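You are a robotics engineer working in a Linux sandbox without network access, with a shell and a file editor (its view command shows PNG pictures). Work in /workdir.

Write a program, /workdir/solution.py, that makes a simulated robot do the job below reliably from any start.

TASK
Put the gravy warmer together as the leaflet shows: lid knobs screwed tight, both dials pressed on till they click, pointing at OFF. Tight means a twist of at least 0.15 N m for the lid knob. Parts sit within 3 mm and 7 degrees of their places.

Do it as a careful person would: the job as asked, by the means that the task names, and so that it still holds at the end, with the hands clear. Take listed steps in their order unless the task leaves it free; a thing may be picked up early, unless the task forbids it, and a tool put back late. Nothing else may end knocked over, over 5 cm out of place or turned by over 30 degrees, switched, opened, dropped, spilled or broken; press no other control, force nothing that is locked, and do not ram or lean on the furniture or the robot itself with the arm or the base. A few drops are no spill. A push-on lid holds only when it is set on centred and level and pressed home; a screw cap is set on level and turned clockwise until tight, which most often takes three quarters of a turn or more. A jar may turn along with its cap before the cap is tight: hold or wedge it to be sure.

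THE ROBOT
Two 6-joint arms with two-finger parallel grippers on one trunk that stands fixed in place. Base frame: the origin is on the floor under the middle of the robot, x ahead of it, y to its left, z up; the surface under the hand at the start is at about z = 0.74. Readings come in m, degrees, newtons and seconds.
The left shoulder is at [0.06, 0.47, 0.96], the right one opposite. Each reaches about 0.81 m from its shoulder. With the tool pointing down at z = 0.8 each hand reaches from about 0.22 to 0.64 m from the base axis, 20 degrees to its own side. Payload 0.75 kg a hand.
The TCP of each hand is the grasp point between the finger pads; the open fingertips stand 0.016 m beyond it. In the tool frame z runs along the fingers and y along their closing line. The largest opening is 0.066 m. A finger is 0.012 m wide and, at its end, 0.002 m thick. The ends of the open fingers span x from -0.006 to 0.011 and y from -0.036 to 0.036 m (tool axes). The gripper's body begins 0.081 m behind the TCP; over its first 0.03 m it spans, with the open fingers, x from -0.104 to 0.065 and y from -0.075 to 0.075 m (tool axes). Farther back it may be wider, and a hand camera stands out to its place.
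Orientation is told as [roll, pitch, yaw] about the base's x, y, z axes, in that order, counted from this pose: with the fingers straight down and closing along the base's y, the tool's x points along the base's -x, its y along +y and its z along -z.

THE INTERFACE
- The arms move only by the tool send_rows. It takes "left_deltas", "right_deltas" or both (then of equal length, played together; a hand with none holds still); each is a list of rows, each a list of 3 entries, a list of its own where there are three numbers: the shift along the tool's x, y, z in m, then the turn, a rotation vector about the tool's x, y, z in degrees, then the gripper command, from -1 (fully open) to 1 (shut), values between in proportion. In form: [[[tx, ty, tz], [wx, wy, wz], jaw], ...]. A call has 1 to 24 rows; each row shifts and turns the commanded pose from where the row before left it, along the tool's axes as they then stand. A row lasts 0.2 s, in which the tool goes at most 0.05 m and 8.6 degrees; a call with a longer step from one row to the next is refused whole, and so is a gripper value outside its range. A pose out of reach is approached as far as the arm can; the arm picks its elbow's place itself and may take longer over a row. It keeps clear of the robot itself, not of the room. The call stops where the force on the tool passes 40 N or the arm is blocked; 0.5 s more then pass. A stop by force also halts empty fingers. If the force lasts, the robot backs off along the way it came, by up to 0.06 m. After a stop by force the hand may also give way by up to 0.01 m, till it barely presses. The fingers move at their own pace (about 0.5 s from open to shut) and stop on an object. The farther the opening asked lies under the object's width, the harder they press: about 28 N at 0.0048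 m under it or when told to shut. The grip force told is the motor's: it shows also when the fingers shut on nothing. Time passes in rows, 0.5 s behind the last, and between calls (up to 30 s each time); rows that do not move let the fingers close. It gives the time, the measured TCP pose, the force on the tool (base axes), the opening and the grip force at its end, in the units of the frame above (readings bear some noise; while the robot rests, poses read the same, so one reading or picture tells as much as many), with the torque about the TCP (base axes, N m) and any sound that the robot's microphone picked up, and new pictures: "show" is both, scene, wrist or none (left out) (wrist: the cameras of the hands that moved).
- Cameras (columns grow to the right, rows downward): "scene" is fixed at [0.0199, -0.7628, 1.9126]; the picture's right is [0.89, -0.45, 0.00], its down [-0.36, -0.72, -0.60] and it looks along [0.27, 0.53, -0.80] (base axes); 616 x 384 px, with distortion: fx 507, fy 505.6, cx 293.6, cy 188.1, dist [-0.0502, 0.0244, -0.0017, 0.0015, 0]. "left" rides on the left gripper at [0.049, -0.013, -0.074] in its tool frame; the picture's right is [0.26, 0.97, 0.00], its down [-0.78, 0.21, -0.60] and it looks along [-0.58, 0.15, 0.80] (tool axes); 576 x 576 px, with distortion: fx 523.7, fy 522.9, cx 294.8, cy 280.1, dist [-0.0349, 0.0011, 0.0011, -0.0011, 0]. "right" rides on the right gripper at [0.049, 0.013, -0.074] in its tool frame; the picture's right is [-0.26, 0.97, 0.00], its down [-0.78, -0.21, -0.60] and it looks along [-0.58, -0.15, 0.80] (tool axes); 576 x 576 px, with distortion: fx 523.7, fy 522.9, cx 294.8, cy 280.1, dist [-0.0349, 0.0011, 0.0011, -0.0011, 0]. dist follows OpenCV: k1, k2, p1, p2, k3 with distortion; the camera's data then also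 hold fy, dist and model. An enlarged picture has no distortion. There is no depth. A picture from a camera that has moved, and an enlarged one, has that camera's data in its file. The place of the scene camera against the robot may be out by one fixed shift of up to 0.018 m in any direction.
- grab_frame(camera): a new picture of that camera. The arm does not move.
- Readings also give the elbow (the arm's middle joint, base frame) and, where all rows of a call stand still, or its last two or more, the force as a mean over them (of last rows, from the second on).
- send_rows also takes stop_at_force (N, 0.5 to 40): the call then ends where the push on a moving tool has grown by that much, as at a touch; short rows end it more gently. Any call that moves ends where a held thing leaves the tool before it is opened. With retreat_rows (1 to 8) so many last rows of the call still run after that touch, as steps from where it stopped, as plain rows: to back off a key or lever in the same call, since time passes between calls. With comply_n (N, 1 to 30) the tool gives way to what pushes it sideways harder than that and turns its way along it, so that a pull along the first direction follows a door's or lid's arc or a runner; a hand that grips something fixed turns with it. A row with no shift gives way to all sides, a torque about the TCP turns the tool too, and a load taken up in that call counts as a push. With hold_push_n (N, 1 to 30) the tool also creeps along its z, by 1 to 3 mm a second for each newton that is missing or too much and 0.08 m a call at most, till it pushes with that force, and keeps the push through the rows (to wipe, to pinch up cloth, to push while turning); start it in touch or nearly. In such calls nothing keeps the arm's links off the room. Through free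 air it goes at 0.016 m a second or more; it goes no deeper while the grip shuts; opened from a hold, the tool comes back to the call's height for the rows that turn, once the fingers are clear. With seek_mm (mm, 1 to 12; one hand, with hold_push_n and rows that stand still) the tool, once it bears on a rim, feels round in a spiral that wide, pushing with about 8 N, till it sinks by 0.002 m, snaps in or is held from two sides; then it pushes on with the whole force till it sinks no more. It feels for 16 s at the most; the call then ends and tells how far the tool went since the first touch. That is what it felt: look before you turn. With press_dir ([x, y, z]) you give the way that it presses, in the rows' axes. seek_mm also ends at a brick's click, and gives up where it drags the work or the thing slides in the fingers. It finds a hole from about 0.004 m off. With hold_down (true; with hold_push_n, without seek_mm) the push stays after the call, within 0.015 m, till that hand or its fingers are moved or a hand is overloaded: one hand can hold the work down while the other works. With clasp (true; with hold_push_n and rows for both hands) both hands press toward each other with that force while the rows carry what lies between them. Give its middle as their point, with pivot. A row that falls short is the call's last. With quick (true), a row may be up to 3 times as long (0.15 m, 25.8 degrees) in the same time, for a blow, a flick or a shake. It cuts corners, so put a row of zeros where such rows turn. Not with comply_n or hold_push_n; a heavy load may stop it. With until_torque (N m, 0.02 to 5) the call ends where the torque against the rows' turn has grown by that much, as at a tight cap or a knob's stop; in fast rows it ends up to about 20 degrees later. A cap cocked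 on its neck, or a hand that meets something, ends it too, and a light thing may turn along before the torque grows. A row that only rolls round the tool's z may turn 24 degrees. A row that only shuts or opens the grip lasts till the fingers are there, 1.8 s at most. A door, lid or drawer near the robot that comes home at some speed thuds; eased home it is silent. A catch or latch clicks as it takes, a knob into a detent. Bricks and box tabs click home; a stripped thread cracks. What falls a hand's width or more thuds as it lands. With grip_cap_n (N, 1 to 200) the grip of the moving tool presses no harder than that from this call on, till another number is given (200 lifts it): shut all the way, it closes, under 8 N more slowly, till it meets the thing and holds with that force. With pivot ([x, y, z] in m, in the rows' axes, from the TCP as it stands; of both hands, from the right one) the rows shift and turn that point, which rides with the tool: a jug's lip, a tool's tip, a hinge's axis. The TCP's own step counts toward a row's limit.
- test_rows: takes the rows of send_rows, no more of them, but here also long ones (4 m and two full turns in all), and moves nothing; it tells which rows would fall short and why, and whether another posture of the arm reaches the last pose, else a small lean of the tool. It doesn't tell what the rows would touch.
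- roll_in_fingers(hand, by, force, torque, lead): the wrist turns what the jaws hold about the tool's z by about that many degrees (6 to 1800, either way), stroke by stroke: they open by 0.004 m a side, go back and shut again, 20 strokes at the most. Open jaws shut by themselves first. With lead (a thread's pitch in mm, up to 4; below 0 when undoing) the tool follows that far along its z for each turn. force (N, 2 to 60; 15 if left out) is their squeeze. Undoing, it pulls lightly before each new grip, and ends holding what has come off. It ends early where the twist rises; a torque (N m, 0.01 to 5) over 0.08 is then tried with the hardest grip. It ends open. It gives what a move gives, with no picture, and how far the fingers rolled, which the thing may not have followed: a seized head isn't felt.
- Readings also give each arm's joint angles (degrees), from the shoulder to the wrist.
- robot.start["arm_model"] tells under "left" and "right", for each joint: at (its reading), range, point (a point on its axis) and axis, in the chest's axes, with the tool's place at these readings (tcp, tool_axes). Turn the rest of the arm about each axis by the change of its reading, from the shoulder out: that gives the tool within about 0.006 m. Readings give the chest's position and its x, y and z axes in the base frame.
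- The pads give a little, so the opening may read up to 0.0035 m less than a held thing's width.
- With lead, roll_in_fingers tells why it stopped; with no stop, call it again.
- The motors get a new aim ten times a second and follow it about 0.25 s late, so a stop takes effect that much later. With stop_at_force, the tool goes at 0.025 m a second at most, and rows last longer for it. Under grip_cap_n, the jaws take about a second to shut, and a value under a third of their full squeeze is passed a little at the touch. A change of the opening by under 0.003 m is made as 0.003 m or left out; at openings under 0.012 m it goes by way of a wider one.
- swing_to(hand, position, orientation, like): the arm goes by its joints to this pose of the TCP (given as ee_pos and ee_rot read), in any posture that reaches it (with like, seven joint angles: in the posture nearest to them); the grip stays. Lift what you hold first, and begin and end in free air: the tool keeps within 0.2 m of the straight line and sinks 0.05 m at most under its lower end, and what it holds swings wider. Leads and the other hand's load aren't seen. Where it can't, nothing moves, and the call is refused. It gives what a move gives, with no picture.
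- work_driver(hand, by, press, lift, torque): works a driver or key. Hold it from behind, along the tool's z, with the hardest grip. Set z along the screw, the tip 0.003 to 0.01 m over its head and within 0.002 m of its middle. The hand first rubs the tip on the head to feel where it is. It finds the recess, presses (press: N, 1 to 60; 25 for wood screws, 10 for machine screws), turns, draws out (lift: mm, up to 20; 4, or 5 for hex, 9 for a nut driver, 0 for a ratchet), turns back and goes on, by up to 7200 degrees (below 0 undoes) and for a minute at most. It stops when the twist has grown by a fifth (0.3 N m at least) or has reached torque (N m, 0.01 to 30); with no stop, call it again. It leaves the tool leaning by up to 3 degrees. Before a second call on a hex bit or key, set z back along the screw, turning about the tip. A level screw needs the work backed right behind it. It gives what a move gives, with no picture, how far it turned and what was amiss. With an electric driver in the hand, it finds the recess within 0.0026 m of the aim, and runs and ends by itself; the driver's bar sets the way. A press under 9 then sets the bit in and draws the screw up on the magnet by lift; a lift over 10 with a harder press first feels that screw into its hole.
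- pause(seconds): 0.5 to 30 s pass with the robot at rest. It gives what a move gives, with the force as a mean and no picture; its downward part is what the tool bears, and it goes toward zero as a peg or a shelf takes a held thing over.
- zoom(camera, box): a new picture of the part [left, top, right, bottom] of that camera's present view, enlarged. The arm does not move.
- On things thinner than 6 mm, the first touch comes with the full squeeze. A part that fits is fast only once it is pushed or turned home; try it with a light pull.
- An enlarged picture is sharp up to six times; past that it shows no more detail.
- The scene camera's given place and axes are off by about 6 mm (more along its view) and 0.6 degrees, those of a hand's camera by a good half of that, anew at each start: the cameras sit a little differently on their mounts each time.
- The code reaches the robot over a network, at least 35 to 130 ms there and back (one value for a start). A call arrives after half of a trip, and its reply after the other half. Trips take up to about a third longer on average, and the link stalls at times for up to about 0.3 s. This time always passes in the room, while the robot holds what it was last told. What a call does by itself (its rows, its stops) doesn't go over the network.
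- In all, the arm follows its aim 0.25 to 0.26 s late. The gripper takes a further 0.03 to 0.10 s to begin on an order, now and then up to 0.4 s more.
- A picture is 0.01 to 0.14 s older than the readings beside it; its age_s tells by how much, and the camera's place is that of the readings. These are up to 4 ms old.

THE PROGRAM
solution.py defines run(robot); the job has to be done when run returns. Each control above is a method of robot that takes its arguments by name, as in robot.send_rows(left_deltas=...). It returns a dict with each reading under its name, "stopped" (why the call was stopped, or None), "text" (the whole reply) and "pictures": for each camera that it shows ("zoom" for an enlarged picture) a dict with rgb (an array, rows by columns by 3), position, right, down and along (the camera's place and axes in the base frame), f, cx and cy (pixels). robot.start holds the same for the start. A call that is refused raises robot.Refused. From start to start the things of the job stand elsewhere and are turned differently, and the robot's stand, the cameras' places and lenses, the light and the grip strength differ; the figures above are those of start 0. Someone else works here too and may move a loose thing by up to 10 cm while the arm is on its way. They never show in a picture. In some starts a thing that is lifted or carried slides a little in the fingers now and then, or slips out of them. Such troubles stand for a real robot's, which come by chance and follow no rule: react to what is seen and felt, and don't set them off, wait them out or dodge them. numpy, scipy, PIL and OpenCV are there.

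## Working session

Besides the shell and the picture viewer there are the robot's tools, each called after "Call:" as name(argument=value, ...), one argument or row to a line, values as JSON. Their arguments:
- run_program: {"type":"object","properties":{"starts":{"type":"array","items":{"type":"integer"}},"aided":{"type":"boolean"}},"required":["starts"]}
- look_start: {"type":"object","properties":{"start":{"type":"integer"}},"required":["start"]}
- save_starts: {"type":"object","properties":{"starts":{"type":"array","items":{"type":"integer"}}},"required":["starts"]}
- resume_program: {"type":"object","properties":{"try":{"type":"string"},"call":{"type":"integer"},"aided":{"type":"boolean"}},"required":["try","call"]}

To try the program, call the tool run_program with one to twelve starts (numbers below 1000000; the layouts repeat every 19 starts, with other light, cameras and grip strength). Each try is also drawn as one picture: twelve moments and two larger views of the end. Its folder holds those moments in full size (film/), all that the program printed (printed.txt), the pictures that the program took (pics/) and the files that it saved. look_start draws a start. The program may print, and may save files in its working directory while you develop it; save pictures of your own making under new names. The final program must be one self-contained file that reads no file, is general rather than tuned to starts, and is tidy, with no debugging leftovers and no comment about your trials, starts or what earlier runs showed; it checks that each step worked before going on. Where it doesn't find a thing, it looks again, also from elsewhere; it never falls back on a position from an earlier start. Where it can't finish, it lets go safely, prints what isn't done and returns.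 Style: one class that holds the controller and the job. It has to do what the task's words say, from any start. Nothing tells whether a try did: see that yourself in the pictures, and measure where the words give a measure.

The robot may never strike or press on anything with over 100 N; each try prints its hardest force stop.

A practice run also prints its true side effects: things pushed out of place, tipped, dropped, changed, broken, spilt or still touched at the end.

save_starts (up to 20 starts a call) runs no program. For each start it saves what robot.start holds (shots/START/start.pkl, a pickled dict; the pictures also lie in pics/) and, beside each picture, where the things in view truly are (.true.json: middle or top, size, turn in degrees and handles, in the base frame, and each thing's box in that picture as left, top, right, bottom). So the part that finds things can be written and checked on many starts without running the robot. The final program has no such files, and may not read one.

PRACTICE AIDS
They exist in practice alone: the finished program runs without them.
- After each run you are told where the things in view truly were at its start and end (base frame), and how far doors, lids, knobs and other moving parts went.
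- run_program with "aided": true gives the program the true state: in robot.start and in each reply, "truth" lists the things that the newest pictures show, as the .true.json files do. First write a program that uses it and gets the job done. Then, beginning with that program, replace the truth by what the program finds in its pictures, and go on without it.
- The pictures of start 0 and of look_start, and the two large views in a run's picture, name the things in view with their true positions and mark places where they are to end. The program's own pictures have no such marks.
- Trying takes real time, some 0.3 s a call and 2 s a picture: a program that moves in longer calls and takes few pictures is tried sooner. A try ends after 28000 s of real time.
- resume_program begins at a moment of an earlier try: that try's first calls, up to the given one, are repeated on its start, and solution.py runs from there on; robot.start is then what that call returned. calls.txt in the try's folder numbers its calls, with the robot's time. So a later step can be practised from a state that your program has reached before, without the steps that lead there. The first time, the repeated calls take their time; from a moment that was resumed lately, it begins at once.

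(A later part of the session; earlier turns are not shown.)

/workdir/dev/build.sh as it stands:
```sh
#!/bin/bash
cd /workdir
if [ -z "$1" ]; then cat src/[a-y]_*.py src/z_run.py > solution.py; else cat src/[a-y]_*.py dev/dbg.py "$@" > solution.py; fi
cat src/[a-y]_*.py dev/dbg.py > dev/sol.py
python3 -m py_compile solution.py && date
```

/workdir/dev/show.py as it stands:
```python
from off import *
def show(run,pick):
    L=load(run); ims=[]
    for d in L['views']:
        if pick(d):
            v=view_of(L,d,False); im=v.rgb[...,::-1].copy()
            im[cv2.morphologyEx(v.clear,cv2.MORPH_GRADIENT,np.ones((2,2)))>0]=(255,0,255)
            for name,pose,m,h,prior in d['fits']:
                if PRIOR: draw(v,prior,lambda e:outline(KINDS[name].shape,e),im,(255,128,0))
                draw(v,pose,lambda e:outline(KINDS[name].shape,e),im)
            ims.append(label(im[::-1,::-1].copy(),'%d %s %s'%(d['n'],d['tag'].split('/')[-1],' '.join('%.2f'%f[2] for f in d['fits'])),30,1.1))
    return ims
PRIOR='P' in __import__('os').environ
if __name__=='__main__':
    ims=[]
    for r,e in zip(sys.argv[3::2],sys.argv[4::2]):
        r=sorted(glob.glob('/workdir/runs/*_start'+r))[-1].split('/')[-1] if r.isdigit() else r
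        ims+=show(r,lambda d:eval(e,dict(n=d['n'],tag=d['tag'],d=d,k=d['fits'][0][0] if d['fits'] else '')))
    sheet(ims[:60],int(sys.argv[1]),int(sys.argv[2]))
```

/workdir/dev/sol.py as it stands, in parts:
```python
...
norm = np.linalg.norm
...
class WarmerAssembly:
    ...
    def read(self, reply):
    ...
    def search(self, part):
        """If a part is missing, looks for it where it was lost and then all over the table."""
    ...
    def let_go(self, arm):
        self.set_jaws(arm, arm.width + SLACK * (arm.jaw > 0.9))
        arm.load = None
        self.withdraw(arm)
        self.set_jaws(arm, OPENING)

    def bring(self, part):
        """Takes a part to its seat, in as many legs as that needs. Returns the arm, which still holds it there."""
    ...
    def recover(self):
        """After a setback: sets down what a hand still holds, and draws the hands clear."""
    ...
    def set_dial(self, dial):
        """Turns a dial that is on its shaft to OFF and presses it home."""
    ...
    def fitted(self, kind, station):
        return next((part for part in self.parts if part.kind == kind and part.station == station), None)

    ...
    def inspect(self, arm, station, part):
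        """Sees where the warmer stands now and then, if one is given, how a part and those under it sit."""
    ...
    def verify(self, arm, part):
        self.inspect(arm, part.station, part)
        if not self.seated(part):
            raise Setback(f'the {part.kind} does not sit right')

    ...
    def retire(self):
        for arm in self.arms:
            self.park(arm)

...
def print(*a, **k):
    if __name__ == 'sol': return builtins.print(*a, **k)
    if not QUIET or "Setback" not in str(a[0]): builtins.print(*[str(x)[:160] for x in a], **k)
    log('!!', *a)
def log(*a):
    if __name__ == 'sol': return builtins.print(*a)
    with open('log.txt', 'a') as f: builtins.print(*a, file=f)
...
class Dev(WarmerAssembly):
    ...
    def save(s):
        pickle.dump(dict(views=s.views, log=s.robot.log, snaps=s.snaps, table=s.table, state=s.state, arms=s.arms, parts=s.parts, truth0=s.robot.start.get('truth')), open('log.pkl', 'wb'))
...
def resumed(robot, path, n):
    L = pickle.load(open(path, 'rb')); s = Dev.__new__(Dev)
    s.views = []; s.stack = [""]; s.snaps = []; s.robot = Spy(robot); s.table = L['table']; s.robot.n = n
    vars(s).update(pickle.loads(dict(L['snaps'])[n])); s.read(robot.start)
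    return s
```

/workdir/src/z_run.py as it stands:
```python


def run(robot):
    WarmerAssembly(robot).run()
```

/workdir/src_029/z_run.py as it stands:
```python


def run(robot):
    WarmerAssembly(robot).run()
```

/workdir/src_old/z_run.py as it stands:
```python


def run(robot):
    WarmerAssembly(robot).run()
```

Call:
run_program(
  starts=[777519,319962,925552,448334,861642,923204,813804,661900,38016,581697,312002,809996],
)

```text
start 777519: the program ran to its end; ended at 2020 s after 1249 calls; force stops 0; side effects: none; picture: runs/031_start777519/film.png
truly, at the start (base frame, m): gravy warmer middle [0.467, 0.042, 0.786], turned -92.0 degrees; red crock middle [0.647, 0.386, 0.786], turned -10.0 degrees; crock lid middle [0.39, 0.286, 0.772], turned -89.0 degrees; knob collar middle [0.541, 0.404, 0.757], turned -89.0 degrees; cream crock middle [0.549, -0.257, 0.79], turned -93.0 degrees; crock lid middle [0.357, -0.298, 0.772], turned -159.0 degrees; knob collar middle [0.602, -0.385, 0.757], turned -111.0 degrees; lid knob middle [0.486, 0.412, 0.765], turned 71.0 degrees; heat dial middle [0.328, 0.417, 0.761], turned 134.0 degrees; lid knob middle [0.494, -0.409, 0.765], turned -83.0 degrees; heat dial middle [0.465, -0.468, 0.749], turned -40.0 degrees; right crock board middle [0.485, -0.331, 0.746], turned -83.0 degrees; left crock board middle [0.468, 0.325, 0.746], turned -89.0 degrees
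truly, at the end (base frame, m): gravy warmer middle [0.465, 0.041, 0.786], turned -93.0 degrees; red crock middle [0.494, 0.115, 0.808], turned -101.0 degrees; crock lid middle [0.494, 0.115, 0.858], turned 57.0 degrees; knob collar middle [0.494, 0.116, 0.865], turned -11.0 degrees; cream crock middle [0.486, -0.035, 0.808], turned -41.0 degrees; crock lid middle [0.487, -0.036, 0.858], turned 120.0 degrees; knob collar middle [0.486, -0.036, 0.865], turned -174.0 degrees; lid knob middle [0.494, 0.115, 0.883], turned 83.0 degrees; heat dial middle [0.399, 0.119, 0.831], turned -93.0 degrees; lid knob middle [0.487, -0.036, 0.883], turned -163.0 degrees; heat dial middle [0.392, -0.03, 0.831], turned -92.0 degrees; blue napkin middle [0.496, -0.59, 0.759], its own corners [[0.532, -0.485, 0.741], [0.586, -0.597, 0.741], [0.407, -0.671, 0.742], [0.48, -0.6, 0.784]], 24% lying open; right crock board middle [0.485, -0.331, 0.746], turned -83.0 degrees; left crock board middle [0.468, 0.325, 0.746], turned -89.0 degrees
Setback: the right arm was stopped: stopped in row 6 (right hand): the held thing left the tool; the commanded pose is now the measured one.
The gravy warmer is put together.

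start 319962: the program ran to its end; ended at 2121 s after 1311 calls; force stops 0; side effects: none; picture: runs/031_start319962/film.png
truly, at the start (base frame, m): gravy warmer middle [0.524, 0.02, 0.786], turned -172.0 degrees; red crock middle [0.607, 0.287, 0.79], turned -95.0 degrees; crock lid middle [0.409, 0.315, 0.772], turned 159.0 degrees; knob collar middle [0.594, 0.417, 0.757], turned -23.0 degrees; cream crock middle [0.699, -0.342, 0.787], turned 98.0 degrees; crock lid middle [0.446, -0.301, 0.772], turned 174.0 degrees; knob collar middle [0.595, -0.248, 0.757], turned 30.0 degrees; heat dial middle [0.448, 0.458, 0.756], turned 135.0 degrees; lid knob middle [0.571, -0.387, 0.765], turned -15.0 degrees; heat dial middle [0.478, -0.444, 0.755], turned -78.0 degrees; left crock board middle [0.535, 0.331, 0.746], turned -95.0 degrees
truly, at the end (base frame, m): gravy warmer middle [0.524, 0.02, 0.786], turned -172.0 degrees; red crock middle [0.601, 0.007, 0.808], turned 178.0 degrees; crock lid middle [0.602, 0.007, 0.858], turned 25.0 degrees; knob collar middle [0.602, 0.007, 0.865], turned 25.0 degrees; cream crock middle [0.452, -0.013, 0.808], turned 100.0 degrees; crock lid middle [0.453, -0.014, 0.858], turned 53.0 degrees; knob collar middle [0.453, -0.013, 0.865], turned -134.0 degrees; lid knob middle [0.602, 0.007, 0.883], turned 88.0 degrees; heat dial middle [0.588, 0.1, 0.831], turned -172.0 degrees; lid knob middle [0.453, -0.014, 0.883], turned -136.0 degrees; heat dial middle [0.44, 0.079, 0.831], turned -171.0 degrees; blue napkin middle [0.546, -0.59, 0.759], its own corners [[0.582, -0.485, 0.741], [0.636, -0.597, 0.741], [0.457, -0.671, 0.742], [0.53, -0.6, 0.784]], 24% lying open; right crock board middle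 [0.523, -0.32, 0.746], turned -87.0 degrees; left crock board middle [0.535, 0.331, 0.746], turned -95.0 degrees
The gravy warmer is put together.

start 925552: the program ran to its end; ended at 1724 s after 1084 calls; force stops 0; side effects: none; picture: runs/031_start925552/film.png
truly, at the start (base frame, m): gravy warmer middle [0.495, 0.035, 0.786], turned -93.0 degrees; red crock middle [0.596, 0.3, 0.79], turned -89.0 degrees; crock lid middle [0.443, 0.297, 0.772], turned -89.0 degrees; knob collar middle [0.608, 0.398, 0.757], turned 27.0 degrees; cream crock middle [0.577, -0.217, 0.79], turned -91.0 degrees; crock lid middle [0.378, -0.257, 0.772], turned 25.0 degrees; knob collar middle [0.467, -0.162, 0.757], turned -96.0 degrees; lid knob middle [0.55, 0.411, 0.765], turned 45.0 degrees; heat dial middle [0.408, 0.419, 0.761], turned -41.0 degrees; lid knob middle [0.569, -0.433, 0.753], turned 12.0 degrees; heat dial middle [0.392, -0.373, 0.756], turned 60.0 degrees; right crock board middle [0.502, -0.254, 0.746], turned -91.0 degrees; left crock board middle [0.521, 0.337, 0.746], turned -89.0 degrees
truly, at the end (base frame, m): gravy warmer middle [0.495, 0.034, 0.786], turned -93.0 degrees; red crock middle [0.523, 0.108, 0.808], turned -120.0 degrees; crock lid middle [0.523, 0.108, 0.858], turned 100.0 degrees; knob collar middle [0.523, 0.108, 0.865], turned 151.0 degrees; cream crock middle [0.514, -0.042, 0.808], turned -121.0 degrees; crock lid middle [0.515, -0.041, 0.858], turned -99.0 degrees; knob collar middle [0.515, -0.041, 0.865], turned 38.0 degrees; lid knob middle [0.523, 0.108, 0.883], turned 133.0 degrees; heat dial middle [0.428, 0.113, 0.831], turned -92.0 degrees; lid knob middle [0.515, -0.041, 0.883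], turned -101.0 degrees; heat dial middle [0.421, -0.037, 0.831], turned -90.0 degrees; blue napkin middle [0.546, -0.59, 0.759], its own corners [[0.582, -0.485, 0.741], [0.636, -0.597, 0.741], [0.457, -0.671, 0.742], [0.53, -0.6, 0.784]], 24% lying open; left crock board middle [0.521, 0.337, 0.746], turned -89.0 degrees; right crock board middle [0.502, -0.254, 0.746], turned -91.0 degrees
The gravy warmer is put together.

start 448334: the program ran to its end; ended at 1860 s after 1173 calls; force stops 0; side effects: none; picture: runs/031_start448334/film.png
truly, at the start (base frame, m): gravy warmer middle [0.426, -0.04, 0.786], turned -94.0 degrees; red crock middle [0.593, 0.255, 0.788], turned 88.0 degrees; crock lid middle [0.365, 0.233, 0.772], turned 100.0 degrees; knob collar middle [0.524, 0.372, 0.757], turned 106.0 degrees; cream crock middle [0.491, -0.302, 0.79], turned -92.0 degrees; crock lid middle [0.307, -0.3, 0.772], turned 158.0 degrees; knob collar middle [0.571, -0.17, 0.745], turned -84.0 degrees; lid knob middle [0.43, 0.353, 0.765], turned -90.0 degrees; heat dial middle [0.257, 0.401, 0.755], turned 146.0 degrees; lid knob middle [0.454, -0.409, 0.765], turned -44.0 degrees; heat dial middle [0.409, -0.496, 0.749], turned 114.0 degrees; right crock board middle [0.414, -0.337, 0.746], turned -92.0 degrees; left crock board middle [0.43, 0.275, 0.746], turned -90.0 degrees; warmer leaflet middle [0.743, -0.066, 0.873], turned -100.0 degrees
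truly, at the end (base frame, m): gravy warmer middle [0.426, -0.04, 0.786], turned -94.0 degrees; red crock middle [0.456, 0.034, 0.808], turned 31.0 degrees; crock lid middle [0.456, 0.033, 0.858], turned -34.0 degrees; knob collar middle [0.456, 0.033, 0.865], turned -50.0 degrees; cream crock middle [0.445, -0.116, 0.808], turned -102.0 degrees; crock lid middle [0.445, -0.116, 0.858], turned -119.0 degrees; knob collar middle [0.445, -0.116, 0.865], turned 172.0 degrees; lid knob middle [0.456, 0.033, 0.883], turned -15.0 degrees; heat dial middle [0.362, 0.04, 0.831], turned -95.0 degrees; lid knob middle [0.445, -0.116, 0.883], turned 170.0 degrees; heat dial middle [0.351, -0.11, 0.831], turned -94.0 degrees; right crock board middle [0.414, -0.337, 0.746], turned -92.0 degrees; blue napkin middle [0.446, -0.64, 0.759], its own corners [[0.482, -0.535, 0.741], [0.536, -0.647, 0.741], [0.357, -0.721, 0.742], [0.43, -0.65, 0.784]], 24% lying open; left crock board middle [0.43, 0.275, 0.746], turned -90.0 degrees
The gravy warmer is put together.

start 861642: the program ran to its end; ended at 1839 s after 1179 calls; force stops 0; side effects: none; picture: runs/031_start861642/film.png
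truly, at the start (base frame, m): gravy warmer middle [0.555, 0.024, 0.786], turned -91.0 degrees; red crock middle [0.594, 0.293, 0.79], turned -92.0 degrees; crock lid middle [0.425, 0.312, 0.772], turned 102.0 degrees; knob collar middle [0.616, 0.419, 0.757], turned 73.0 degrees; cream crock middle [0.602, -0.215, 0.79], turned 10.0 degrees; crock lid middle [0.396, -0.238, 0.772], turned -94.0 degrees; knob collar middle [0.575, -0.463, 0.745], turned -139.0 degrees; lid knob middle [0.537, 0.398, 0.765], turned 0.0 degrees; heat dial middle [0.46, 0.408, 0.761], turned 75.0 degrees; lid knob middle [0.518, -0.417, 0.753], turned 85.0 degrees; heat dial middle [0.41, -0.354, 0.761], turned 41.0 degrees; right crock board middle [0.53, -0.285, 0.746], turned -90.0 degrees
truly, at the end (base frame, m): gravy warmer middle [0.555, 0.023, 0.786], turned -91.0 degrees; red crock middle [0.58, 0.098, 0.808], turned -102.0 degrees; crock lid middle [0.581, 0.099, 0.858], turned -28.0 degrees; knob collar middle [0.58, 0.099, 0.865], turned -162.0 degrees; cream crock middle [0.577, -0.052, 0.808], turned -54.0 degrees; crock lid middle [0.578, -0.052, 0.858], turned 170.0 degrees; knob collar middle [0.578, -0.052, 0.865], turned 152.0 degrees; lid knob middle [0.581, 0.099, 0.883], turned -157.0 degrees; heat dial middle [0.486, 0.099, 0.831], turned -91.0 degrees; lid knob middle [0.578, -0.052, 0.883], turned 19.0 degrees; heat dial middle [0.484, -0.051, 0.831], turned -89.0 degrees; blue napkin middle [0.546, -0.59, 0.759], its own corners [[0.582, -0.484, 0.741], [0.636, -0.597, 0.741], [0.458, -0.671, 0.742], [0.53, -0.6, 0.784]], 24% lying open; left crock board middle [0.52, 0.334, 0.746], turned -92.0 degrees; right crock board middle [0.53, -0.285, 0.746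], turned -90.0 degrees
The gravy warmer is put together.

start 923204: the program ran to its end; ended at 1900 s after 1197 calls; force stops 0; side effects: none; picture: runs/031_start923204/film.png
truly, at the start (base frame, m): gravy warmer middle [0.443, 0.02, 0.786], turned -89.0 degrees; red crock middle [0.596, 0.308, 0.788], turned -176.0 degrees; crock lid middle [0.352, 0.287, 0.772], turned -90.0 degrees; knob collar middle [0.496, 0.417, 0.757], turned 127.0 degrees; cream crock middle [0.593, -0.303, 0.786], turned 6.0 degrees; crock lid middle [0.336, -0.241, 0.772], turned -88.0 degrees; knob collar middle [0.31, -0.451, 0.745], turned -16.0 degrees; lid knob middle [0.425, 0.422, 0.765], turned 88.0 degrees; heat dial middle [0.303, 0.417, 0.761], turned 12.0 degrees; lid knob middle [0.436, -0.398, 0.757], turned 2.0 degrees; heat dial middle [0.247, -0.345, 0.755], turned -79.0 degrees; right crock board middle [0.416, -0.276, 0.746], turned -88.0 degrees; left crock board middle [0.43, 0.325, 0.746], turned -90.0 degrees
truly, at the end (base frame, m): gravy warmer middle [0.443, 0.019, 0.786], turned -89.0 degrees; red crock middle [0.466, 0.095, 0.808], turned 135.0 degrees; crock lid middle [0.466, 0.094, 0.858], turned 122.0 degrees; knob collar middle [0.466, 0.093, 0.865], turned -145.0 degrees; cream crock middle [0.467, -0.054, 0.808], turned 21.0 degrees; crock lid middle [0.468, -0.054, 0.858], turned 78.0 degrees; knob collar middle [0.468, -0.054, 0.865], turned -2.0 degrees; heat dial middle [0.373, 0.093, 0.831], turned -90.0 degrees; lid knob middle [0.468, -0.054, 0.883], turned -21.0 degrees; blue napkin middle [0.446, -0.59, 0.759], its own corners [[0.482, -0.485, 0.741], [0.536, -0.597, 0.741], [0.357, -0.671, 0.742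], [0.43, -0.6, 0.784]], 24% lying open; left crock board middle [0.43, 0.325, 0.746], turned -90.0 degrees; right crock board middle [0.416, -0.276, 0.746], turned -88.0 degrees
The gravy warmer is put together.

start 813804: the program ran to its end; ended at 1926 s after 1182 calls; force stops 0; side effects: none; picture: runs/031_start813804/film.png
truly, at the start (base frame, m): gravy warmer middle [0.485, 0.004, 0.786], turned 168.0 degrees; red crock middle [0.542, 0.253, 0.79], turned -16.0 degrees; crock lid middle [0.345, 0.32, 0.772], turned -158.0 degrees; knob collar middle [0.559, 0.403, 0.757], turned -104.0 degrees; cream crock middle [0.572, -0.236, 0.79], turned 92.0 degrees; crock lid middle [0.343, -0.283, 0.772], turned 30.0 degrees; knob collar middle [0.562, -0.33, 0.757], turned -150.0 degrees; lid knob middle [0.486, 0.421, 0.765], turned -104.0 degrees; heat dial middle [0.369, 0.493, 0.756], turned 165.0 degrees; lid knob middle [0.449, -0.438, 0.753], turned -3.0 degrees; heat dial middle [0.393, -0.431, 0.756], turned 160.0 degrees; left crock board middle [0.467, 0.345, 0.746], turned -104.0 degrees; right crock board middle [0.49, -0.311, 0.746], turned -90.0 degrees
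truly, at the end (base frame, m): gravy warmer middle [0.484, 0.005, 0.786], turned 168.0 degrees; red crock middle [0.553, -0.035, 0.808], turned -107.0 degrees; crock lid middle [0.405, -0.002, 0.858], turned 43.0 degrees; knob collar middle [0.553, -0.035, 0.865], turned 114.0 degrees; cream crock middle [0.405, -0.001, 0.808], turned 96.0 degrees; crock lid middle [0.553, -0.035, 0.858], turned -55.0 degrees; knob collar middle [0.404, -0.002, 0.865], turned 53.0 degrees; lid knob middle [0.405, -0.002, 0.883], turned 58.0 degrees; heat dial middle [0.572, 0.057, 0.831], turned 168.0 degrees; lid knob middle [0.553, -0.035, 0.883], turned -62.0 degrees; heat dial middle [0.426, 0.089, 0.831], turned 169.0 degrees; left crock board middle [0.467, 0.345, 0.746], turned -104.0 degrees; blue napkin middle [0.496, -0.59, 0.759], its own corners [[0.532, -0.484, 0.741], [0.586, -0.597, 0.741], [0.408, -0.671, 0.742], [0.48, -0.6, 0.784]], 24% lying open; right crock board middle [0.49, -0.311, 0.746], turned -90.0 degrees
The gravy warmer is put together.

start 661900: the program ran to its end; ended at 1974 s after 1290 calls; force stops 0; side effects: none; picture: runs/031_start661900/film.png
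truly, at the start (base frame, m): gravy warmer middle [0.528, 0.052, 0.786], turned 0.0 degrees; red crock middle [0.611, 0.296, 0.79], turned -83.0 degrees; crock lid middle [0.46, 0.277, 0.772], turned -83.0 degrees; knob collar middle [0.581, 0.42, 0.757], turned -23.0 degrees; cream crock middle [0.59, -0.218, 0.79], turned -96.0 degrees; crock lid middle [0.395, -0.198, 0.772], turned -153.0 degrees; knob collar middle [0.616, -0.447, 0.745], turned 84.0 degrees; lid knob middle [0.522, 0.402, 0.765], turned -83.0 degrees; heat dial middle [0.403, 0.361, 0.761], turned -77.0 degrees; lid knob middle [0.528, -0.35, 0.765], turned 152.0 degrees; heat dial middle [0.334, -0.352, 0.749], turned 175.0 degrees; right crock board middle [0.511, -0.248, 0.746], turned -96.0 degrees; left crock board middle [0.532, 0.324, 0.746], turned -83.0 degrees
truly, at the end (base frame, m): gravy warmer middle [0.527, 0.052, 0.786], turned 0.0 degrees; red crock middle [0.453, 0.076, 0.808], turned -136.0 degrees; crock lid middle [0.604, 0.076, 0.858], turned 114.0 degrees; knob collar middle [0.604, 0.077, 0.865], turned 140.0 degrees; cream crock middle [0.603, 0.076, 0.808], turned -132.0 degrees; crock lid middle [0.453, 0.076, 0.858], turned 29.0 degrees; knob collar middle [0.452, 0.075, 0.865], turned 37.0 degrees; lid knob middle [0.604, 0.076, 0.883], turned 92.0 degrees; heat dial middle [0.453, -0.018, 0.831], turned 1.0 degrees; lid knob middle [0.453, 0.076, 0.883], turned 82.0 degrees; heat dial middle [0.603, -0.018, 0.831], turned -2.0 degrees; blue napkin middle [0.546, -0.59, 0.759], its own corners [[0.582, -0.485, 0.741], [0.636, -0.597, 0.741], [0.457, -0.671, 0.742], [0.53, -0.6, 0.784]], 24% lying open; left crock board middle [0.532, 0.324, 0.746], turned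 -83.0 degrees; right crock board middle [0.511, -0.248, 0.746], turned -96.0 degrees
Setback: the dial is not at the fingers.
Setback: the dial is not where it was.
The gravy warmer is put together.

start 38016: the program ran to its end; ended at 2013 s after 1298 calls; force stops 0; side effects: none; picture: runs/031_start38016/film.png
truly, at the start (base frame, m): gravy warmer middle [0.528, 0.052, 0.786], turned 0.0 degrees; red crock middle [0.611, 0.296, 0.79], turned -83.0 degrees; crock lid middle [0.46, 0.277, 0.772], turned -83.0 degrees; knob collar middle [0.581, 0.42, 0.757], turned -23.0 degrees; cream crock middle [0.59, -0.218, 0.79], turned -96.0 degrees; crock lid middle [0.395, -0.198, 0.772], turned -153.0 degrees; knob collar middle [0.616, -0.447, 0.745], turned 84.0 degrees; lid knob middle [0.522, 0.402, 0.765], turned -83.0 degrees; heat dial middle [0.403, 0.361, 0.761], turned -77.0 degrees; lid knob middle [0.528, -0.35, 0.765], turned 152.0 degrees; heat dial middle [0.334, -0.352, 0.749], turned 175.0 degrees; left crock board middle [0.532, 0.324, 0.746], turned -83.0 degrees; right crock board middle [0.511, -0.248, 0.746], turned -96.0 degrees
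truly, at the end (base frame, m): gravy warmer middle [0.527, 0.052, 0.786], turned 0.0 degrees; red crock middle [0.452, 0.076, 0.808], turned -116.0 degrees; crock lid middle [0.603, 0.077, 0.858], turned 31.0 degrees; knob collar middle [0.602, 0.076, 0.865], turned 174.0 degrees; cream crock middle [0.603, 0.076, 0.808], turned -135.0 degrees; crock lid middle [0.453, 0.075, 0.858], turned 17.0 degrees; knob collar middle [0.454, 0.075, 0.865], turned 24.0 degrees; lid knob middle [0.603, 0.077, 0.883], turned 96.0 degrees; heat dial middle [0.453, -0.018, 0.831], turned 1.0 degrees; lid knob middle [0.453, 0.075, 0.883], turned 72.0 degrees; heat dial middle [0.603, -0.018, 0.831], turned 2.0 degrees; blue napkin middle [0.546, -0.59, 0.759], its own corners [[0.582, -0.485, 0.741], [0.636, -0.597, 0.741], [0.457, -0.671, 0.742], [0.53, -0.6, 0.784]], 24% lying open; left crock board middle [0.532, 0.324, 0.746], turned -83.0 degrees; right crock board middle [0.511, -0.248, 0.746], turned -96.0 degrees
Setback: the lid is not at the fingers.
Setback: the lid is not where it was.
The gravy warmer is put together.

start 581697: the program ran to its end; ended at 1902 s after 1177 calls; force stops 0; side effects: none; picture: runs/031_start581697/film.png
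truly, at the start (base frame, m): gravy warmer middle [0.417, -0.013, 0.786], turned -83.0 degrees; red crock middle [0.564, 0.341, 0.786], turned 46.0 degrees; crock lid middle [0.311, 0.244, 0.772], turned -88.0 degrees; knob collar middle [0.434, 0.366, 0.757], turned -166.0 degrees; cream crock middle [0.452, -0.282, 0.79], turned -91.0 degrees; crock lid middle [0.299, -0.28, 0.772], turned -91.0 degrees; knob collar middle [0.331, -0.472, 0.745], turned -176.0 degrees; lid knob middle [0.386, 0.362, 0.765], turned -88.0 degrees; heat dial middle [0.325, 0.402, 0.756], turned -9.0 degrees; lid knob middle [0.48, -0.48, 0.753], turned -173.0 degrees; heat dial middle [0.317, -0.393, 0.761], turned 44.0 degrees; left crock board middle [0.388, 0.284, 0.746], turned -88.0 degrees; right crock board middle [0.377, -0.319, 0.746], turned -91.0 degrees; warmer leaflet middle [0.688, -0.049, 0.873], turned -80.0 degrees
truly, at the end (base frame, m): gravy warmer middle [0.417, -0.013, 0.786], turned -83.0 degrees; red crock middle [0.431, 0.065, 0.808], turned 5.0 degrees; crock lid middle [0.431, 0.065, 0.858], turned 1.0 degrees; cream crock middle [0.449, -0.084, 0.808], turned -107.0 degrees; crock lid middle [0.451, -0.084, 0.858], turned 14.0 degrees; knob collar middle [0.451, -0.085, 0.865], turned 35.0 degrees; lid knob middle [0.431, 0.065, 0.883], turned 96.0 degrees; heat dial middle [0.338, 0.052, 0.831], turned -83.0 degrees; lid knob middle [0.451, -0.084, 0.883], turned 85.0 degrees; heat dial middle [0.357, -0.097, 0.831], turned -82.0 degrees; right crock board middle [0.377, -0.319, 0.746], turned -91.0 degrees; blue napkin middle [0.396, -0.64, 0.759], its own corners [[0.432, -0.535, 0.741], [0.486, -0.647, 0.741], [0.307, -0.721, 0.742], [0.38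, -0.65, 0.784]], 24% lying open; left crock board middle [0.388, 0.284, 0.746], turned -88.0 degrees
Setback: the left arm was stopped: stopped in row 7 (left hand): the held thing left the tool; the commanded pose is now the measured one.
The gravy warmer is put together.

start 312002: the program ran to its end; ended at 2030 s after 1204 calls; force stops 0; side effects: none; picture: runs/031_start312002/film.png
truly, at the start (base frame, m): gravy warmer middle [0.466, 0.044, 0.786], turned 155.0 degrees; red crock middle [0.546, 0.289, 0.79], turned -92.0 degrees; crock lid middle [0.317, 0.305, 0.772], turned -142.0 degrees; cream crock middle [0.567, -0.187, 0.79], turned 93.0 degrees; crock lid middle [0.402, -0.247, 0.772], turned -90.0 degrees; knob collar middle [0.345, -0.344, 0.757], turned -145.0 degrees; lid knob middle [0.476, 0.407, 0.765], turned -92.0 degrees; heat dial middle [0.415, 0.438, 0.761], turned -150.0 degrees; lid knob middle [0.513, -0.448, 0.753], turned 133.0 degrees; heat dial middle [0.372, -0.422, 0.749], turned -43.0 degrees; right crock board middle [0.48, -0.285, 0.746], turned -90.0 degrees; left crock board middle [0.473, 0.33, 0.746], turned -92.0 degrees
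truly, at the end (base frame, m): gravy warmer middle [0.466, 0.044, 0.786], turned 155.0 degrees; red crock middle [0.523, -0.009, 0.808], turned -96.0 degrees; crock lid middle [0.389, 0.053, 0.858], turned 33.0 degrees; cream crock middle [0.389, 0.054, 0.808], turned 83.0 degrees; crock lid middle [0.525, -0.009, 0.858], turned 175.0 degrees; knob collar middle [0.525, -0.009, 0.865], turned 134.0 degrees; lid knob middle [0.389, 0.053, 0.883], turned -20.0 degrees; heat dial middle [0.563, 0.077, 0.831], turned 156.0 degrees; lid knob middle [0.525, -0.009, 0.883], turned 78.0 degrees; heat dial middle [0.427, 0.139, 0.831], turned 155.0 degrees; blue napkin middle [0.496, -0.59, 0.759], its own corners [[0.532, -0.485, 0.741], [0.586, -0.597, 0.741], [0.407, -0.671, 0.742], [0.48, -0.6, 0.784]], 24% lying open; left crock board middle [0.473, 0.33, 0.746], turned -92.0 degrees; right crock board middle [0.48, -0.285, 0.746], turned -90.0 degrees
The gravy warmer is put together.

start 809996: the program ran to its end; ended at 3645 s after 2803 calls; force stops 0; side effects: none; picture: runs/031_start809996/film.png
truly, at the start (base frame, m): gravy warmer middle [0.463, 0.108, 0.786], turned -13.0 degrees; red crock middle [0.555, 0.387, 0.79], turned -90.0 degrees; crock lid middle [0.398, 0.425, 0.772], turned 95.0 degrees; knob collar middle [0.555, 0.503, 0.757], turned -90.0 degrees; cream crock middle [0.62, -0.202, 0.786], turned 170.0 degrees; crock lid middle [0.354, -0.141, 0.772], turned -48.0 degrees; knob collar middle [0.617, -0.311, 0.745], turned -49.0 degrees; lid knob middle [0.504, 0.529, 0.765], turned -35.0 degrees; heat dial middle [0.393, 0.548, 0.755], turned 82.0 degrees; lid knob middle [0.419, -0.259, 0.765], turned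 -151.0 degrees; heat dial middle [0.307, -0.256, 0.761], turned -112.0 degrees; right crock board middle [0.445, -0.175, 0.746], turned -92.0 degrees; left crock board middle [0.48, 0.425, 0.746], turned -90.0 degrees
truly, at the end (base frame, m): gravy warmer middle [0.459, 0.106, 0.786], turned -14.0 degrees; red crock middle [0.393, 0.148, 0.808], turned -135.0 degrees; crock lid middle [0.393, 0.148, 0.858], turned -179.0 degrees; knob collar middle [0.54, 0.112, 0.865], turned 121.0 degrees; cream crock middle [0.539, 0.112, 0.808], turned -179.0 degrees; crock lid middle [0.539, 0.112, 0.858], turned 171.0 degrees; knob collar middle [0.393, 0.147, 0.865], turned 165.0 degrees; lid knob middle [0.539, 0.112, 0.883], turned 159.0 degrees; heat dial middle [0.37, 0.056, 0.831], turned -19.0 degrees; lid knob middle [0.393, 0.148, 0.883], turned 55.0 degrees; heat dial middle [0.516, 0.021, 0.831], turned -15.0 degrees; blue napkin middle [0.496, -0.49, 0.759], its own corners [[0.532, -0.385, 0.741], [0.586, -0.497, 0.741], [0.407, -0.571, 0.742], [0.48, -0.5, 0.784]], 24% lying open; left crock board middle [0.48, 0.425, 0.746], turned -90.0 degrees; right crock board middle [0.445, -0.175, 0.746], turned -92.0 degrees
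Setback: the dial is not at the fingers.
Setback: the dial is not where it was.
Setback: the dial does not point at OFF.
Setback: the dial does not point at OFF.
Setback: the dial does not point at OFF.
Setback: the dial does not point at OFF.
Setback: the dial does not point at OFF.
Setback: the dial does not point at OFF.
Setback: the dial does not point at OFF.
Setback: the dial does not point at OFF.
Setback: the dial does not point at OFF.
Setback: the dial does not point at OFF.
Setback: the dial does not point at OFF.
Setback: the dial does not point at OFF.
Setback: the dial does not point at OFF.
Setback: the dial does not point at OFF.
Setback: the dial does not point at OFF.
Setback: the dial does not point at OFF.
The gravy warmer is put together.
```

```bash
cd /workdir; grep -n "snap\|Setback\|> install" runs/031_start809996/log.txt | head -20; dev/lg 809996 150 330 130 | grep -v "settle\|learn True" | head -130
```

```text
58:103  > install dial1 t=147
66:!! Setback: the dial is not at the fingers.
69:120  > install dial1 t=184
77:!! Setback: the dial is not where it was.
80:134  > install dial1 t=203
127:   #218 HEARD snap
135:230  > install dial0 t=326
168:   #282 HEARD snap
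175:!! Setback: the dial does not point at OFF.
178:299  > install dial0 t=417
250:!! Setback: the dial does not point at OFF.
253:416  > install dial0 t=544
325:!! Setback: the dial does not point at OFF.
328:523  > install dial0 t=662
400:!! Setback: the dial does not point at OFF.
403:634  > install dial0 t=784
475:!! Setback: the dial does not point at OFF.
478:753  > install dial0 t=910
550:!! Setback: the dial does not point at OFF.
553:862  > install dial0 t=1026
151    closed 28.7
153    m dial 0.89/122  d [0.4 0.2 0.1] tilt 0.7 [353.4 -228.9 774.9] off 97.3 False
153   > place right t=230
158    m dial 0.79/122  d [0.1 0. -0.1] tilt 0.2 w [75.8 -69.8 41.3] off 20.2 False
159    glide [0.2 -1.1 -3.1] F [1. 2. 5.] e56
160    base [-0.1 -1.5 0.5] 0.94/83
161    glide [-0.5 -0.5 -3.4] F [2. 3. 4.] e57
162    m dial 0.80/122  d [-0.1 -0.1 0.1] tilt 0.1 w [74.8 -73.3 14.1] off 20.4 False
164    glide [-0.7 -0.1 -0.8] F [-4. -4. 7.] e58
165    m dial 0.80/122  d [0. 0. 0.] tilt 0.4 w [74.7 -72.7 1.6] off 19.9 False
170   > inspect right dial1 t=253
174    m dial 0.89/180  d [0.2 1.1 0.9] tilt 0.2 w [74.9 -71.6 2.2] off 18.9 True
174   > point_at_off dial1 t=256
174    stance left lean 40 270.0 360.0
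181    m dial 0.85/157  d [0.7 1.8 0.2] tilt 0.4 w [75.1 -69.5 2.4] off 18.4 True
183    m dial 0.82/170  d [0.1 -0.1 0.1] tilt 0.4 w [75.2 -69.6 2.5] off 18.1 True
187    orbit 315..305 push 0 twist 0.13 [1.2 0.7 -0.2] dr [0 0] F [-12. 10. 2.] e74
188    m dial 0.81/170  d [0.2 -0. 0.1] tilt 0.5 w [75.4 -69.6 2.6] off 18.4 True
191    closed 30.4
192    orbit 305..324 push 0 twist -0.07 [0.2 -0.8 -0.4] dr [0 0] F [-11. 13. 3.] e74
195    m dial 0.85/171  d [-0.6 0.1 -0.1] tilt 0.3 w [74.8 -69.7 2.5] off 0.0 True
200   > inspect left dial1 t=291
204    m dial 0.84/180  d [-0.2 -0.7 -0.4] tilt 0.3 w [74.7 -70.4 2.1] off 0.5 True
204   > press_home dial1 t=294
208    m dial 0.79/165  d [0.4 -0. 0.] tilt 0.4 w [75.1 -70.4 2.1] off 0.5 True
211    glide [-0.6 -1.5 -1.9] F [-12. 11. 0.] e59
212    glide [0.5 1.9 -2.] F [3. -4. 4.] e60
215    push 1.5 [78. -71.9 22.2] F [-6.1 7.5 3.4]
215    glide [-0.5 1. 0.2] F [-6. 8. 3.] e61
216    push 8 [78. -71.8 21.9] F [5.8 -4.6 13.3]
217    push 14 [77.8 -71. 20.8] F [6.2 -6.6 18.4]
   #218 HEARD snap
218    push 19 [78. -71. 20.5] F [12. -11.5 22.8]
221    glide [-0.8 -1.9 0.7] F [-0. 1. -6.] e60
224    glide [-0.5 -0.5 -0.8] F [12. -13. -2.] e63
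226   > inspect left dial1 t=322
230    m dial 0.86/179  d [-0.1 -0.4 -1.2] tilt 0.3 w [75.1 -70.8 0.8] off 0.2 True
230  > search dial0 t=326
230  > install dial0 t=326
230   route dial 0 cost 0.3 left lean 20 direct 0.7s
230   > inspect left t=326
233   > examine left dial0 t=331
236    m dial 0.91/188  d [-1.4 -1.5 -1.5] tilt 31.2 [397. 540.3 748.1] off -96.2 True
236   > pick left dial0 t=337
242    m dial 0.88/194  d [-0.6 0.9 -0.2] tilt 31.3 [396.4 541.3 748.] off -95.9 True
244    m dial 0.80/185  d [0.2 -0.1 0.3] tilt 31.2 [396.6 541.2 748.3] off -96.2 True
246    closed 30.1
248    m dial 0.77/142  d [0.9 -0.1 0.1] tilt 31.1 [398.6 542.5 773.5] off -96.3 False
248   > place left t=353
254    m dial 0.85/143  d [0. -0. -0.] tilt 0.3 w [-74.9 -69.7 41.6] off -0.0 False
255    glide [-0.9 0.7 -1.3] F [2. -2. 4.] e90
256    base [0.1 0.9 0.8] 0.99/99
257    glide [-0.4 0.7 -0.9] F [2. -2. 4.] e91
258    m dial 0.90/142  d [-0. 0. 0.1] tilt 0.2 w [-75.7 -69.4 17.] off -0.2 False
260    glide [-0.3 0.3 -0.4] F [-1. -1. 4.] e92
261    m dial 0.88/145  d [0.1 -0. 0.] tilt 2.9 w [-75. -70. 2.4] off 0.2 False
266   > inspect left dial0 t=377
270    m dial 0.86/196  d [0.2 -2.4 -0.7] tilt 0.3 w [-74.6 -71.3 1.2] off 0.2 True
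270   > press_home dial0 t=380
274    m dial 0.85/176  d [-0.1 0.2 0.] tilt 0.4 w [-74.7 -71.2 1.2] off 0.2 True
277    glide [0. 0.1 -1.] F [1. -2. 5.] e77
278    glide [-0.4 0.9 -0.4] F [1. -2. 4.] e78
279    push 1.5 [-70.8 -74.9 19.6] F [-5.9 8.7 4.1]
279    glide [0.5 -0.2 0.] F [-6. 9. 4.] e78
280    push 8 [-70.3 -75. 19.3] F [4.6 -6.7 14.]
281    push 14 [-70.3 -74.9 19.2] F [2.5 -4.4 17.2]
   #282 HEARD snap
282    push 19 [-70.3 -74.7 18.2] F [6.4 -9.4 20.2]
285    glide [-0.9 0.3 0.3] F [0. 1. -7.] e77
288    glide [0.4 -0.2 0.5] F [-0. 0. -6.] e74
290   > inspect left dial0 t=407
294    m dial 0.88/195  d [0.1 0.1 -1.2] tilt 0.2 w [-74.6 -71. -0.] off 5.4 True
!! Setback: the dial does not point at OFF.
294  > recover t=410
299  > search dial0 t=417
299  > install dial0 t=417
299   > inspect left dial0 t=417
303    m dial 0.90/195  d [-0.4 -0.1 -0.3] tilt 0.3 w [-75. -71.2 -0.3] off 5.4 True
303   > point_at_off dial0 t=420
303    stance left lean 20 240.0 370.0
309    m dial 0.81/188  d [0.4 0.7 0.7] tilt 0.4 w [-74.8 -70.4 0.4] off 5.2 True
311    m dial 0.85/184  d [-0.2 0.1 0.3] tilt 0.4 w [-75. -70.4 0.7] off 4.9 True
312    orbit 305..302 push 0 twist -0.03 [0.3 0.8 -0.] dr [0 0] F [-4. 4. 1.] e92
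313    m dial 0.87/185  d [-0.2 -0. -0.1] tilt 0.3 w [-75.2 -70.5 0.6] off 4.9 True
315    closed 29.4
316    orbit 302..307 push 0 twist -0.55 [-0.2 0.6 -0.8] dr [0 0] F [9. -10. -3.] e92
319    m dial 0.84/184  d [0.2 -0. -0.1] tilt 0.4 w [-75. -70.4 0.5] off 5.0 True
320    orbit 307..302 push 0 twist 0.02 [0.8 1.3 0.3] dr [0 0] F [-8. 8. 1.] e92
321    m dial 0.87/185  d [-0.1 -0.1 0.2] tilt 0.4 w [-75. -70.5 0.6] off 5.0 True
324    closed 29.4
325    orbit 302..307 push 0 twist -0.50 [0.2 0.3 0.3] dr [0 0] F [10. -11. -3.] e92
328    m dial 0.83/184  d [0.4 0.3 -0.3] tilt 0.3 w [-74.7 -70.2 0.4] off 5.0 True
329    orbit 307..302 push 0 twist -0.02 [0.5 1. 0.1] dr [0 0] F [-6. 9. 2.] e92
330    m dial 0.86/185  d [-0.2 -0. 0.1] tilt 0.4 w [-74.9 -70.3 0.4] off 5.0 True
```

```bash
cd /workdir && for s in 777519 581697; do grep -B7 -A9 "!! Setback" runs/031_start$s/log.txt | cut -c1-140 | sed -E 's/ +/ /g'; echo; done; python3 dev/near.py 031
```

```text
360 > pick right crock1 t=530
366 m crock 0.78/235 d [-0.2 -1. -0.3] tilt 0.2 [ 551.5 -262.6 750.6] 
367 settle 0 [-0.9 0.6 -0.2] [-0.9 0.6 -0.2]
369 closed 10.1
371 m crock 0.65/214 d [-0.8 -1.6 -1.4] tilt 2.8 [ 551. -266. 770.3] 
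371 > place right t=544
 #372 STOPPED stopped in row 6 (right hand): the held thing left the tool; the commanded pose is now the measured one
!! Setback: the right arm was stopped: stopped in row 6 (right hand): the held thing left the tool; the commanded pose is now the measured o
373 > recover t=548
380 > search crock1 t=556
382 > notice right t=560
384 identify [ 599.2 -247.6 780. ] ('crock', '0.68', array([ 554.6, -274.8, 751.3]), 0)
385 identify [ 746. -178. 757.] None
385 > install crock1 t=560
385 route crock 1 cost 1.2 right lean 15 direct 0.9s
385 > inspect right t=560
388 learn True 0.99/224 [-0.1 0. 0. 0. ]

452 m lid 0.76/369 d [ 0.2 -0.1 0.5] tilt 0.4 [311.5 244.7 752.3] 
455 settle 3 [-1.8 -0.2 -1.7] [ 1. -0.6 0.5]
457 closed 4.6
459 m lid 0.86/287 d [ 1.7 0.2 -0.2] tilt 0.8 [315. 245.1 775.6] 
459 > place left t=668
 #460 HEARD thud
 #460 STOPPED stopped in row 7 (left hand): the held thing left the tool; the commanded pose is now the measured one
!! Setback: the left arm was stopped: stopped in row 7 (left hand): the held thing left the tool; the commanded pose is now the measured one
461 > recover t=672
468 > search lid0 t=681
470 > notice left t=686
472 identify [309.2 239.6 780. ] ('lid', '0.80', array([315.2, 238.9, 751.2]), 0)
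472 > install lid0 t=686
472 route lid 0 cost 1.0 left lean 20 direct 0.6s
472 > inspect left crock0 t=686
475 learn True 0.91/178 [ 0.1 -0.2 0. -0.1]
476 m crock 0.82/387 d [ 0.1 -0.2 0.1] tilt 0.3 w [-74.1 23.3 -52.4] 

002 [('place', '22#127'), ('start_thread', '22#913'), ('press_home', '21#279')] settle [(3, 1096), (4, 1118)] weak []  P. P. P: P: P. P. D P. P. P. P. ['19', '19'] learnF 1
962 [('wind', '23#680'), ('start_thread', '22#1000'), ('place', '21#411')] settle [(3, 1197), (4, 897)] weak []  P. P. P: P: P. P. P. P. P. P. ['19', '14'] learnF 1
016 [('wind', '24#981'), ('place', '22#617'), ('start_thread', '22#958')] settle [(6, 871), (6, 885)] weak []  P. P. D P: P: P. P. P. P. P. P. ['14', '19'] learnF 1
334 [('pick', '25#111'), ('start_thread', '24#654'), ('place', '23#550')] settle [(5, 1015), (7, 1001)] weak ['di0.58#152']  D D P. P. P: P: P. P. P. P. P. P. ['14', '19'] learnF 2
697 [('start_thread', '25#899'), ('place', '23#542'), ('inspect', '22#903')] settle [(6, 1114), (7, 1088)] weak []  P. P. P: P: P. P P. P. P. P. P. ['8', '14'] learnF 2
900 [('press_home', '25#323'), ('wind', '23#1054'), ('start_thread', '22#928')] settle [(5, 1245), (8, 1210)] weak []  P. P. D P: P: P. P. P. P. P. P. ['14', '19'] learnF 1
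519 [('press_home', '29#295'), ('place', '27#552'), ('start_thread', '24#945')] settle [(5, 742), (6, 561)] weak []  P. P. P: P P: P. P. P. P. P. P. ['24', '19'] learnF 1
996 [('press_home', '28#218'), ('wind', '22#1691'), ('place', '21#1332')] settle [(5, 1796), (6, 1874)] weak ['cr0.17#1100']  P. P. D P: P: P. P. P. P. P. P. ['19', '19'] learnF 1
804 [('place', '28#153'), ('press_home', '25#330'), ('recover', '24#1178')] settle [(5, 152), (5, 380)] weak []  P.. P. P: P: P. P. P. P. P. P. ['14', '14'] learnF 1
642 [('wind', '23#672'), ('start_thread', '22#634'), ('press_home', '22#296')] settle [(4, 473), (5, 393)] weak []  P. P. P: P: P. P. P. P. P. P. ['14', '19'] learnF 1
204 [('place', '27#559'), ('start_thread', '26#917'), ('wind', '25#755')] settle [(4, 1111), (5, 910)] weak []  D P. P. P: P: P. P. P. P. D P. P. ['14', '14'] learnF 1
552 [('start_thread', '24#815'), ('press_home', '23#248'), ('notice', '22#91')] settle [(5, 157), (5, 1019)] weak []  P. P. P: P: P. P. P. P. P. P. ['14', '19'] learnF 1
```

```bash
cd /workdir && cat > dev/pr.py <<'E'
import glob,re,sys,numpy as np
rows=[]
for f in sorted(sum([glob.glob('/workdir/runs/%s_*/log.txt'%a) for a in sys.argv[1:]],[])):
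    T=open(f).read().split('\n')
    for i,l in enumerate(T):
        if '> press_home' in l:
            seg=T[i+1:i+26]; k=[j for j,x in enumerate(seg) if '> inspect' in x]
            if not k: continue
            pre=[x for x in T[i-3:i] if ' m dial' in x]; post=[x for x in seg[k[0]:] if ' m dial' in x and 'True' in x]
            if not pre or not post: continue
            g=lambda x: float(re.search(r'off (\S+)',x)[1])
            V=lambda s: np.array(s.split(),float)
            c=V(re.search(r'w \[(.*?)\]',[x for x in seg if ' m dial' in x][0])[1])
            P=[(float(m[1]),V(m[2]),V(m[3])) for x in seg[:k[0]] for m in [re.search(r'push (\S+) \[(.*?)\] F \[(.*?)\]',x)] if m]
            if P: rows.append((abs(g(post[0])-g(pre[-1])),f.split('/')[-2],l.split()[0],g(pre[-1]),g(post[0]),P[-1][0],(P[0][1]-c)[:2].round(1),np.round([np.linalg.norm((b[1]-a[1])[:2]) for a,b in zip(P,P[1:])],1)))
rows.sort(key=lambda r:-r[0]); print(len(rows),'pct',np.percentile([r[0] for r in rows],[50,75,90,95]))
for r in rows[:16]: print('%.1f'%r[0],*r[1:])
E
python3 dev/pr.py '02[0-9]' '03*'; dev/lg 809996 330 420 130 | grep "m dial\|twist -0.[3-9]" | tail -8;  python3 dev/show.py 3 400 809996 "n in (270,274,294)"; grep -n "^2[78][0-9]" runs/031_start809996/calls.txt | cut -c1-200 | head -20
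```

```text
128 pct [0.2   0.3   0.5   0.965]
5.2 031_start809996 270 0.2 5.4 19.0 [ 3.9 -3.7] [0.5 0.1 0.2]
2.0 020_start121 204 1.5 3.5 14.0 [ 5.3 -2.4] [0.1 0.4]
1.7 023_start140 148 -1.2 0.5 14.0 [ 4.6 -3. ] [0.2 0.6]
1.3 027_start152 282 1.0 -0.3 19.0 [1.9 5.5] [0.2 0.3 0.2]
1.2 023_start150 219 1.0 -0.2 19.0 [-3.6  3.4] [0.3 0.2 1.8]
1.2 030_start175 241 -0.8 -2.0 19.0 [4.  4.7] [0.2 0.1 0.3]
1.0 020_start130 154 0.8 -0.2 14.0 [3.2 2.6] [0.3 0.4]
0.9 030_start178 185 0.3 1.2 14.0 [ 3.5 -4.4] [0.3 0.4]
0.7 030_start187 194 1.5 0.8 24.0 [3.7 2.7] [0.3 0.2 0.3 0.4]
0.5 023_start139 222 -0.7 -1.2 19.0 [3.1 2. ] [0.4 0.2 0.5]
0.5 023_start140 205 -0.6 -0.1 14.0 [ 3.9 -2.8] [0.1 0.6]
0.5 023_start141 164 -0.0 0.5 14.0 [1.7 2.8] [0.3 0.8]
0.5 023_start149 282 -1.4 -1.9 19.0 [2.7 3.8] [0.2 0.  0.4]
0.5 026_start154 268 -1.7 -1.2 19.0 [-3.7  2.9] [0.4 0.7 0.2]
0.5 026_start165 201 0.5 0.0 14.0 [-2.8  3.7] [0.  0.4]
0.5 030_start175 148 -1.6 -1.1 14.0 [ 0.4 -1. ] [0.2 0.1]
386    m dial 0.88/184  d [-0. -0.1 -0.3] tilt 0.3 w [-74.4 -70.1 0.3] off 5.0 True
390    orbit 302..307 push 0 twist -0.55 [0. 0.2 0.3] dr [0 0] F [8. -10. -4.] e92
393    m dial 0.85/184  d [0.2 0.1 0.2] tilt 0.3 w [-74.2 -70. 0.5] off 5.0 True
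395    m dial 0.88/185  d [-0.1 0. 0.] tilt 0.3 w [-74.3 -69.9 0.6] off 5.0 True
399    orbit 302..307 push 0 twist -0.54 [-0.3 0.4 0.5] dr [0 0] F [8. -9. -3.] e92
402    m dial 0.84/184  d [0.3 -0.1 0.] tilt 0.3 w [-74. -70. 0.6] off 5.0 True
411    m dial 0.91/196  d [-1.1 -0.9 -1.] tilt 0.3 w [-74.8 -71.1 -0.5] off 5.5 True
420    m dial 0.88/196  d [0.3 0.5 0.4] tilt 0.3 w [-74.7 -70.5 -0.1] off 5.2 True
270:270 381.4 s zoom
271:271 383.5 s send_rows
272:272 384.8 s pause
273:273 385.6 s swing_to
274:274 385.7 s zoom
275:275 386.9 s send_rows
276:276 388.3 s send_rows
277:277 390.3 s send_rows
278:278 391.6 s send_rows
279:279 393.0 s send_rows
280:280 394.4 s send_rows
281:281 395.8 s send_rows
282:282 397.1 s send_rows
283:283 397.9 s send_rows
284:284 398.9 s send_rows
285:285 400.5 s send_rows
286:286 401.2 s send_rows
287:287 402.2 s send_rows
288:288 404.4 s send_rows
289:289 405.3 s send_rows
```

View /workdir/v/a.png

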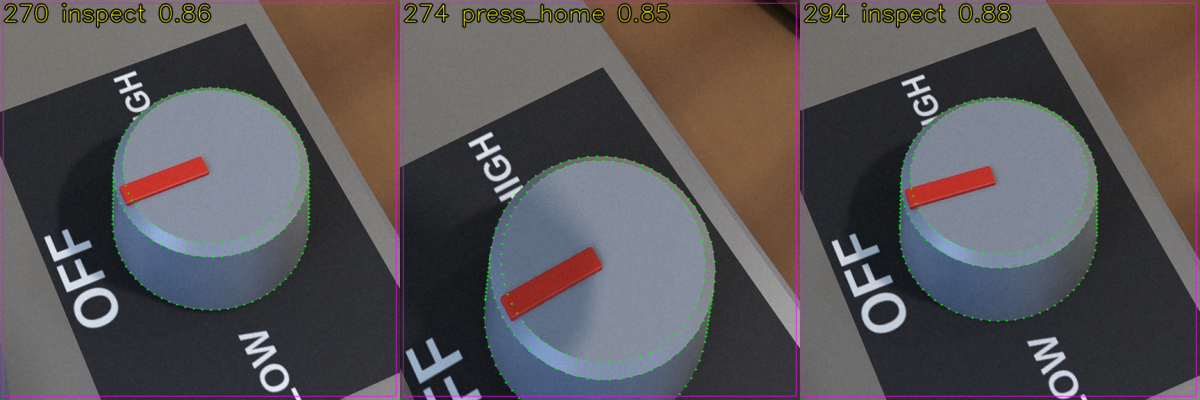

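```bash
cd /workdir && cat > dev/ypull.py <<'E'
def run(robot):
    j = resumed(robot, '/workdir/runs/031_start809996/log.pkl', 299)
    try:
        dial = j.fitted('dial', 0)
        j.inspect(j.arms[0], 0, dial)
        n0 = len(j.robot.log)
        try:
            arm = j.bring(dial); dial.fast = False
            j.let_go(arm); j.verify(arm, dial); j.set_dial(dial)
        except Setback as e:
            print('setback', e); j.recover()
        j.retire()
    finally:
        j.save()
        builtins.print(open('log.txt').read()[-5000:])
E
dev/build.sh dev/ypull.py; grep -n "resumed(" dev/y*.py dev/z*.py | head -3
```

```text
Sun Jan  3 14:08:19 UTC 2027
dev/y5.py:2:    j = resumed(robot, '/workdir/runs/013_start5/log.pkl'); L = j.arms[0]; L.bias *= 0
dev/yblock.py:4:    j = resumed(robot, '/workdir/runs/023_start140/log.pkl', n); arm = j.arms[1]
dev/ylid.py:4:    j = resumed(robot, PATH, CALL)
```

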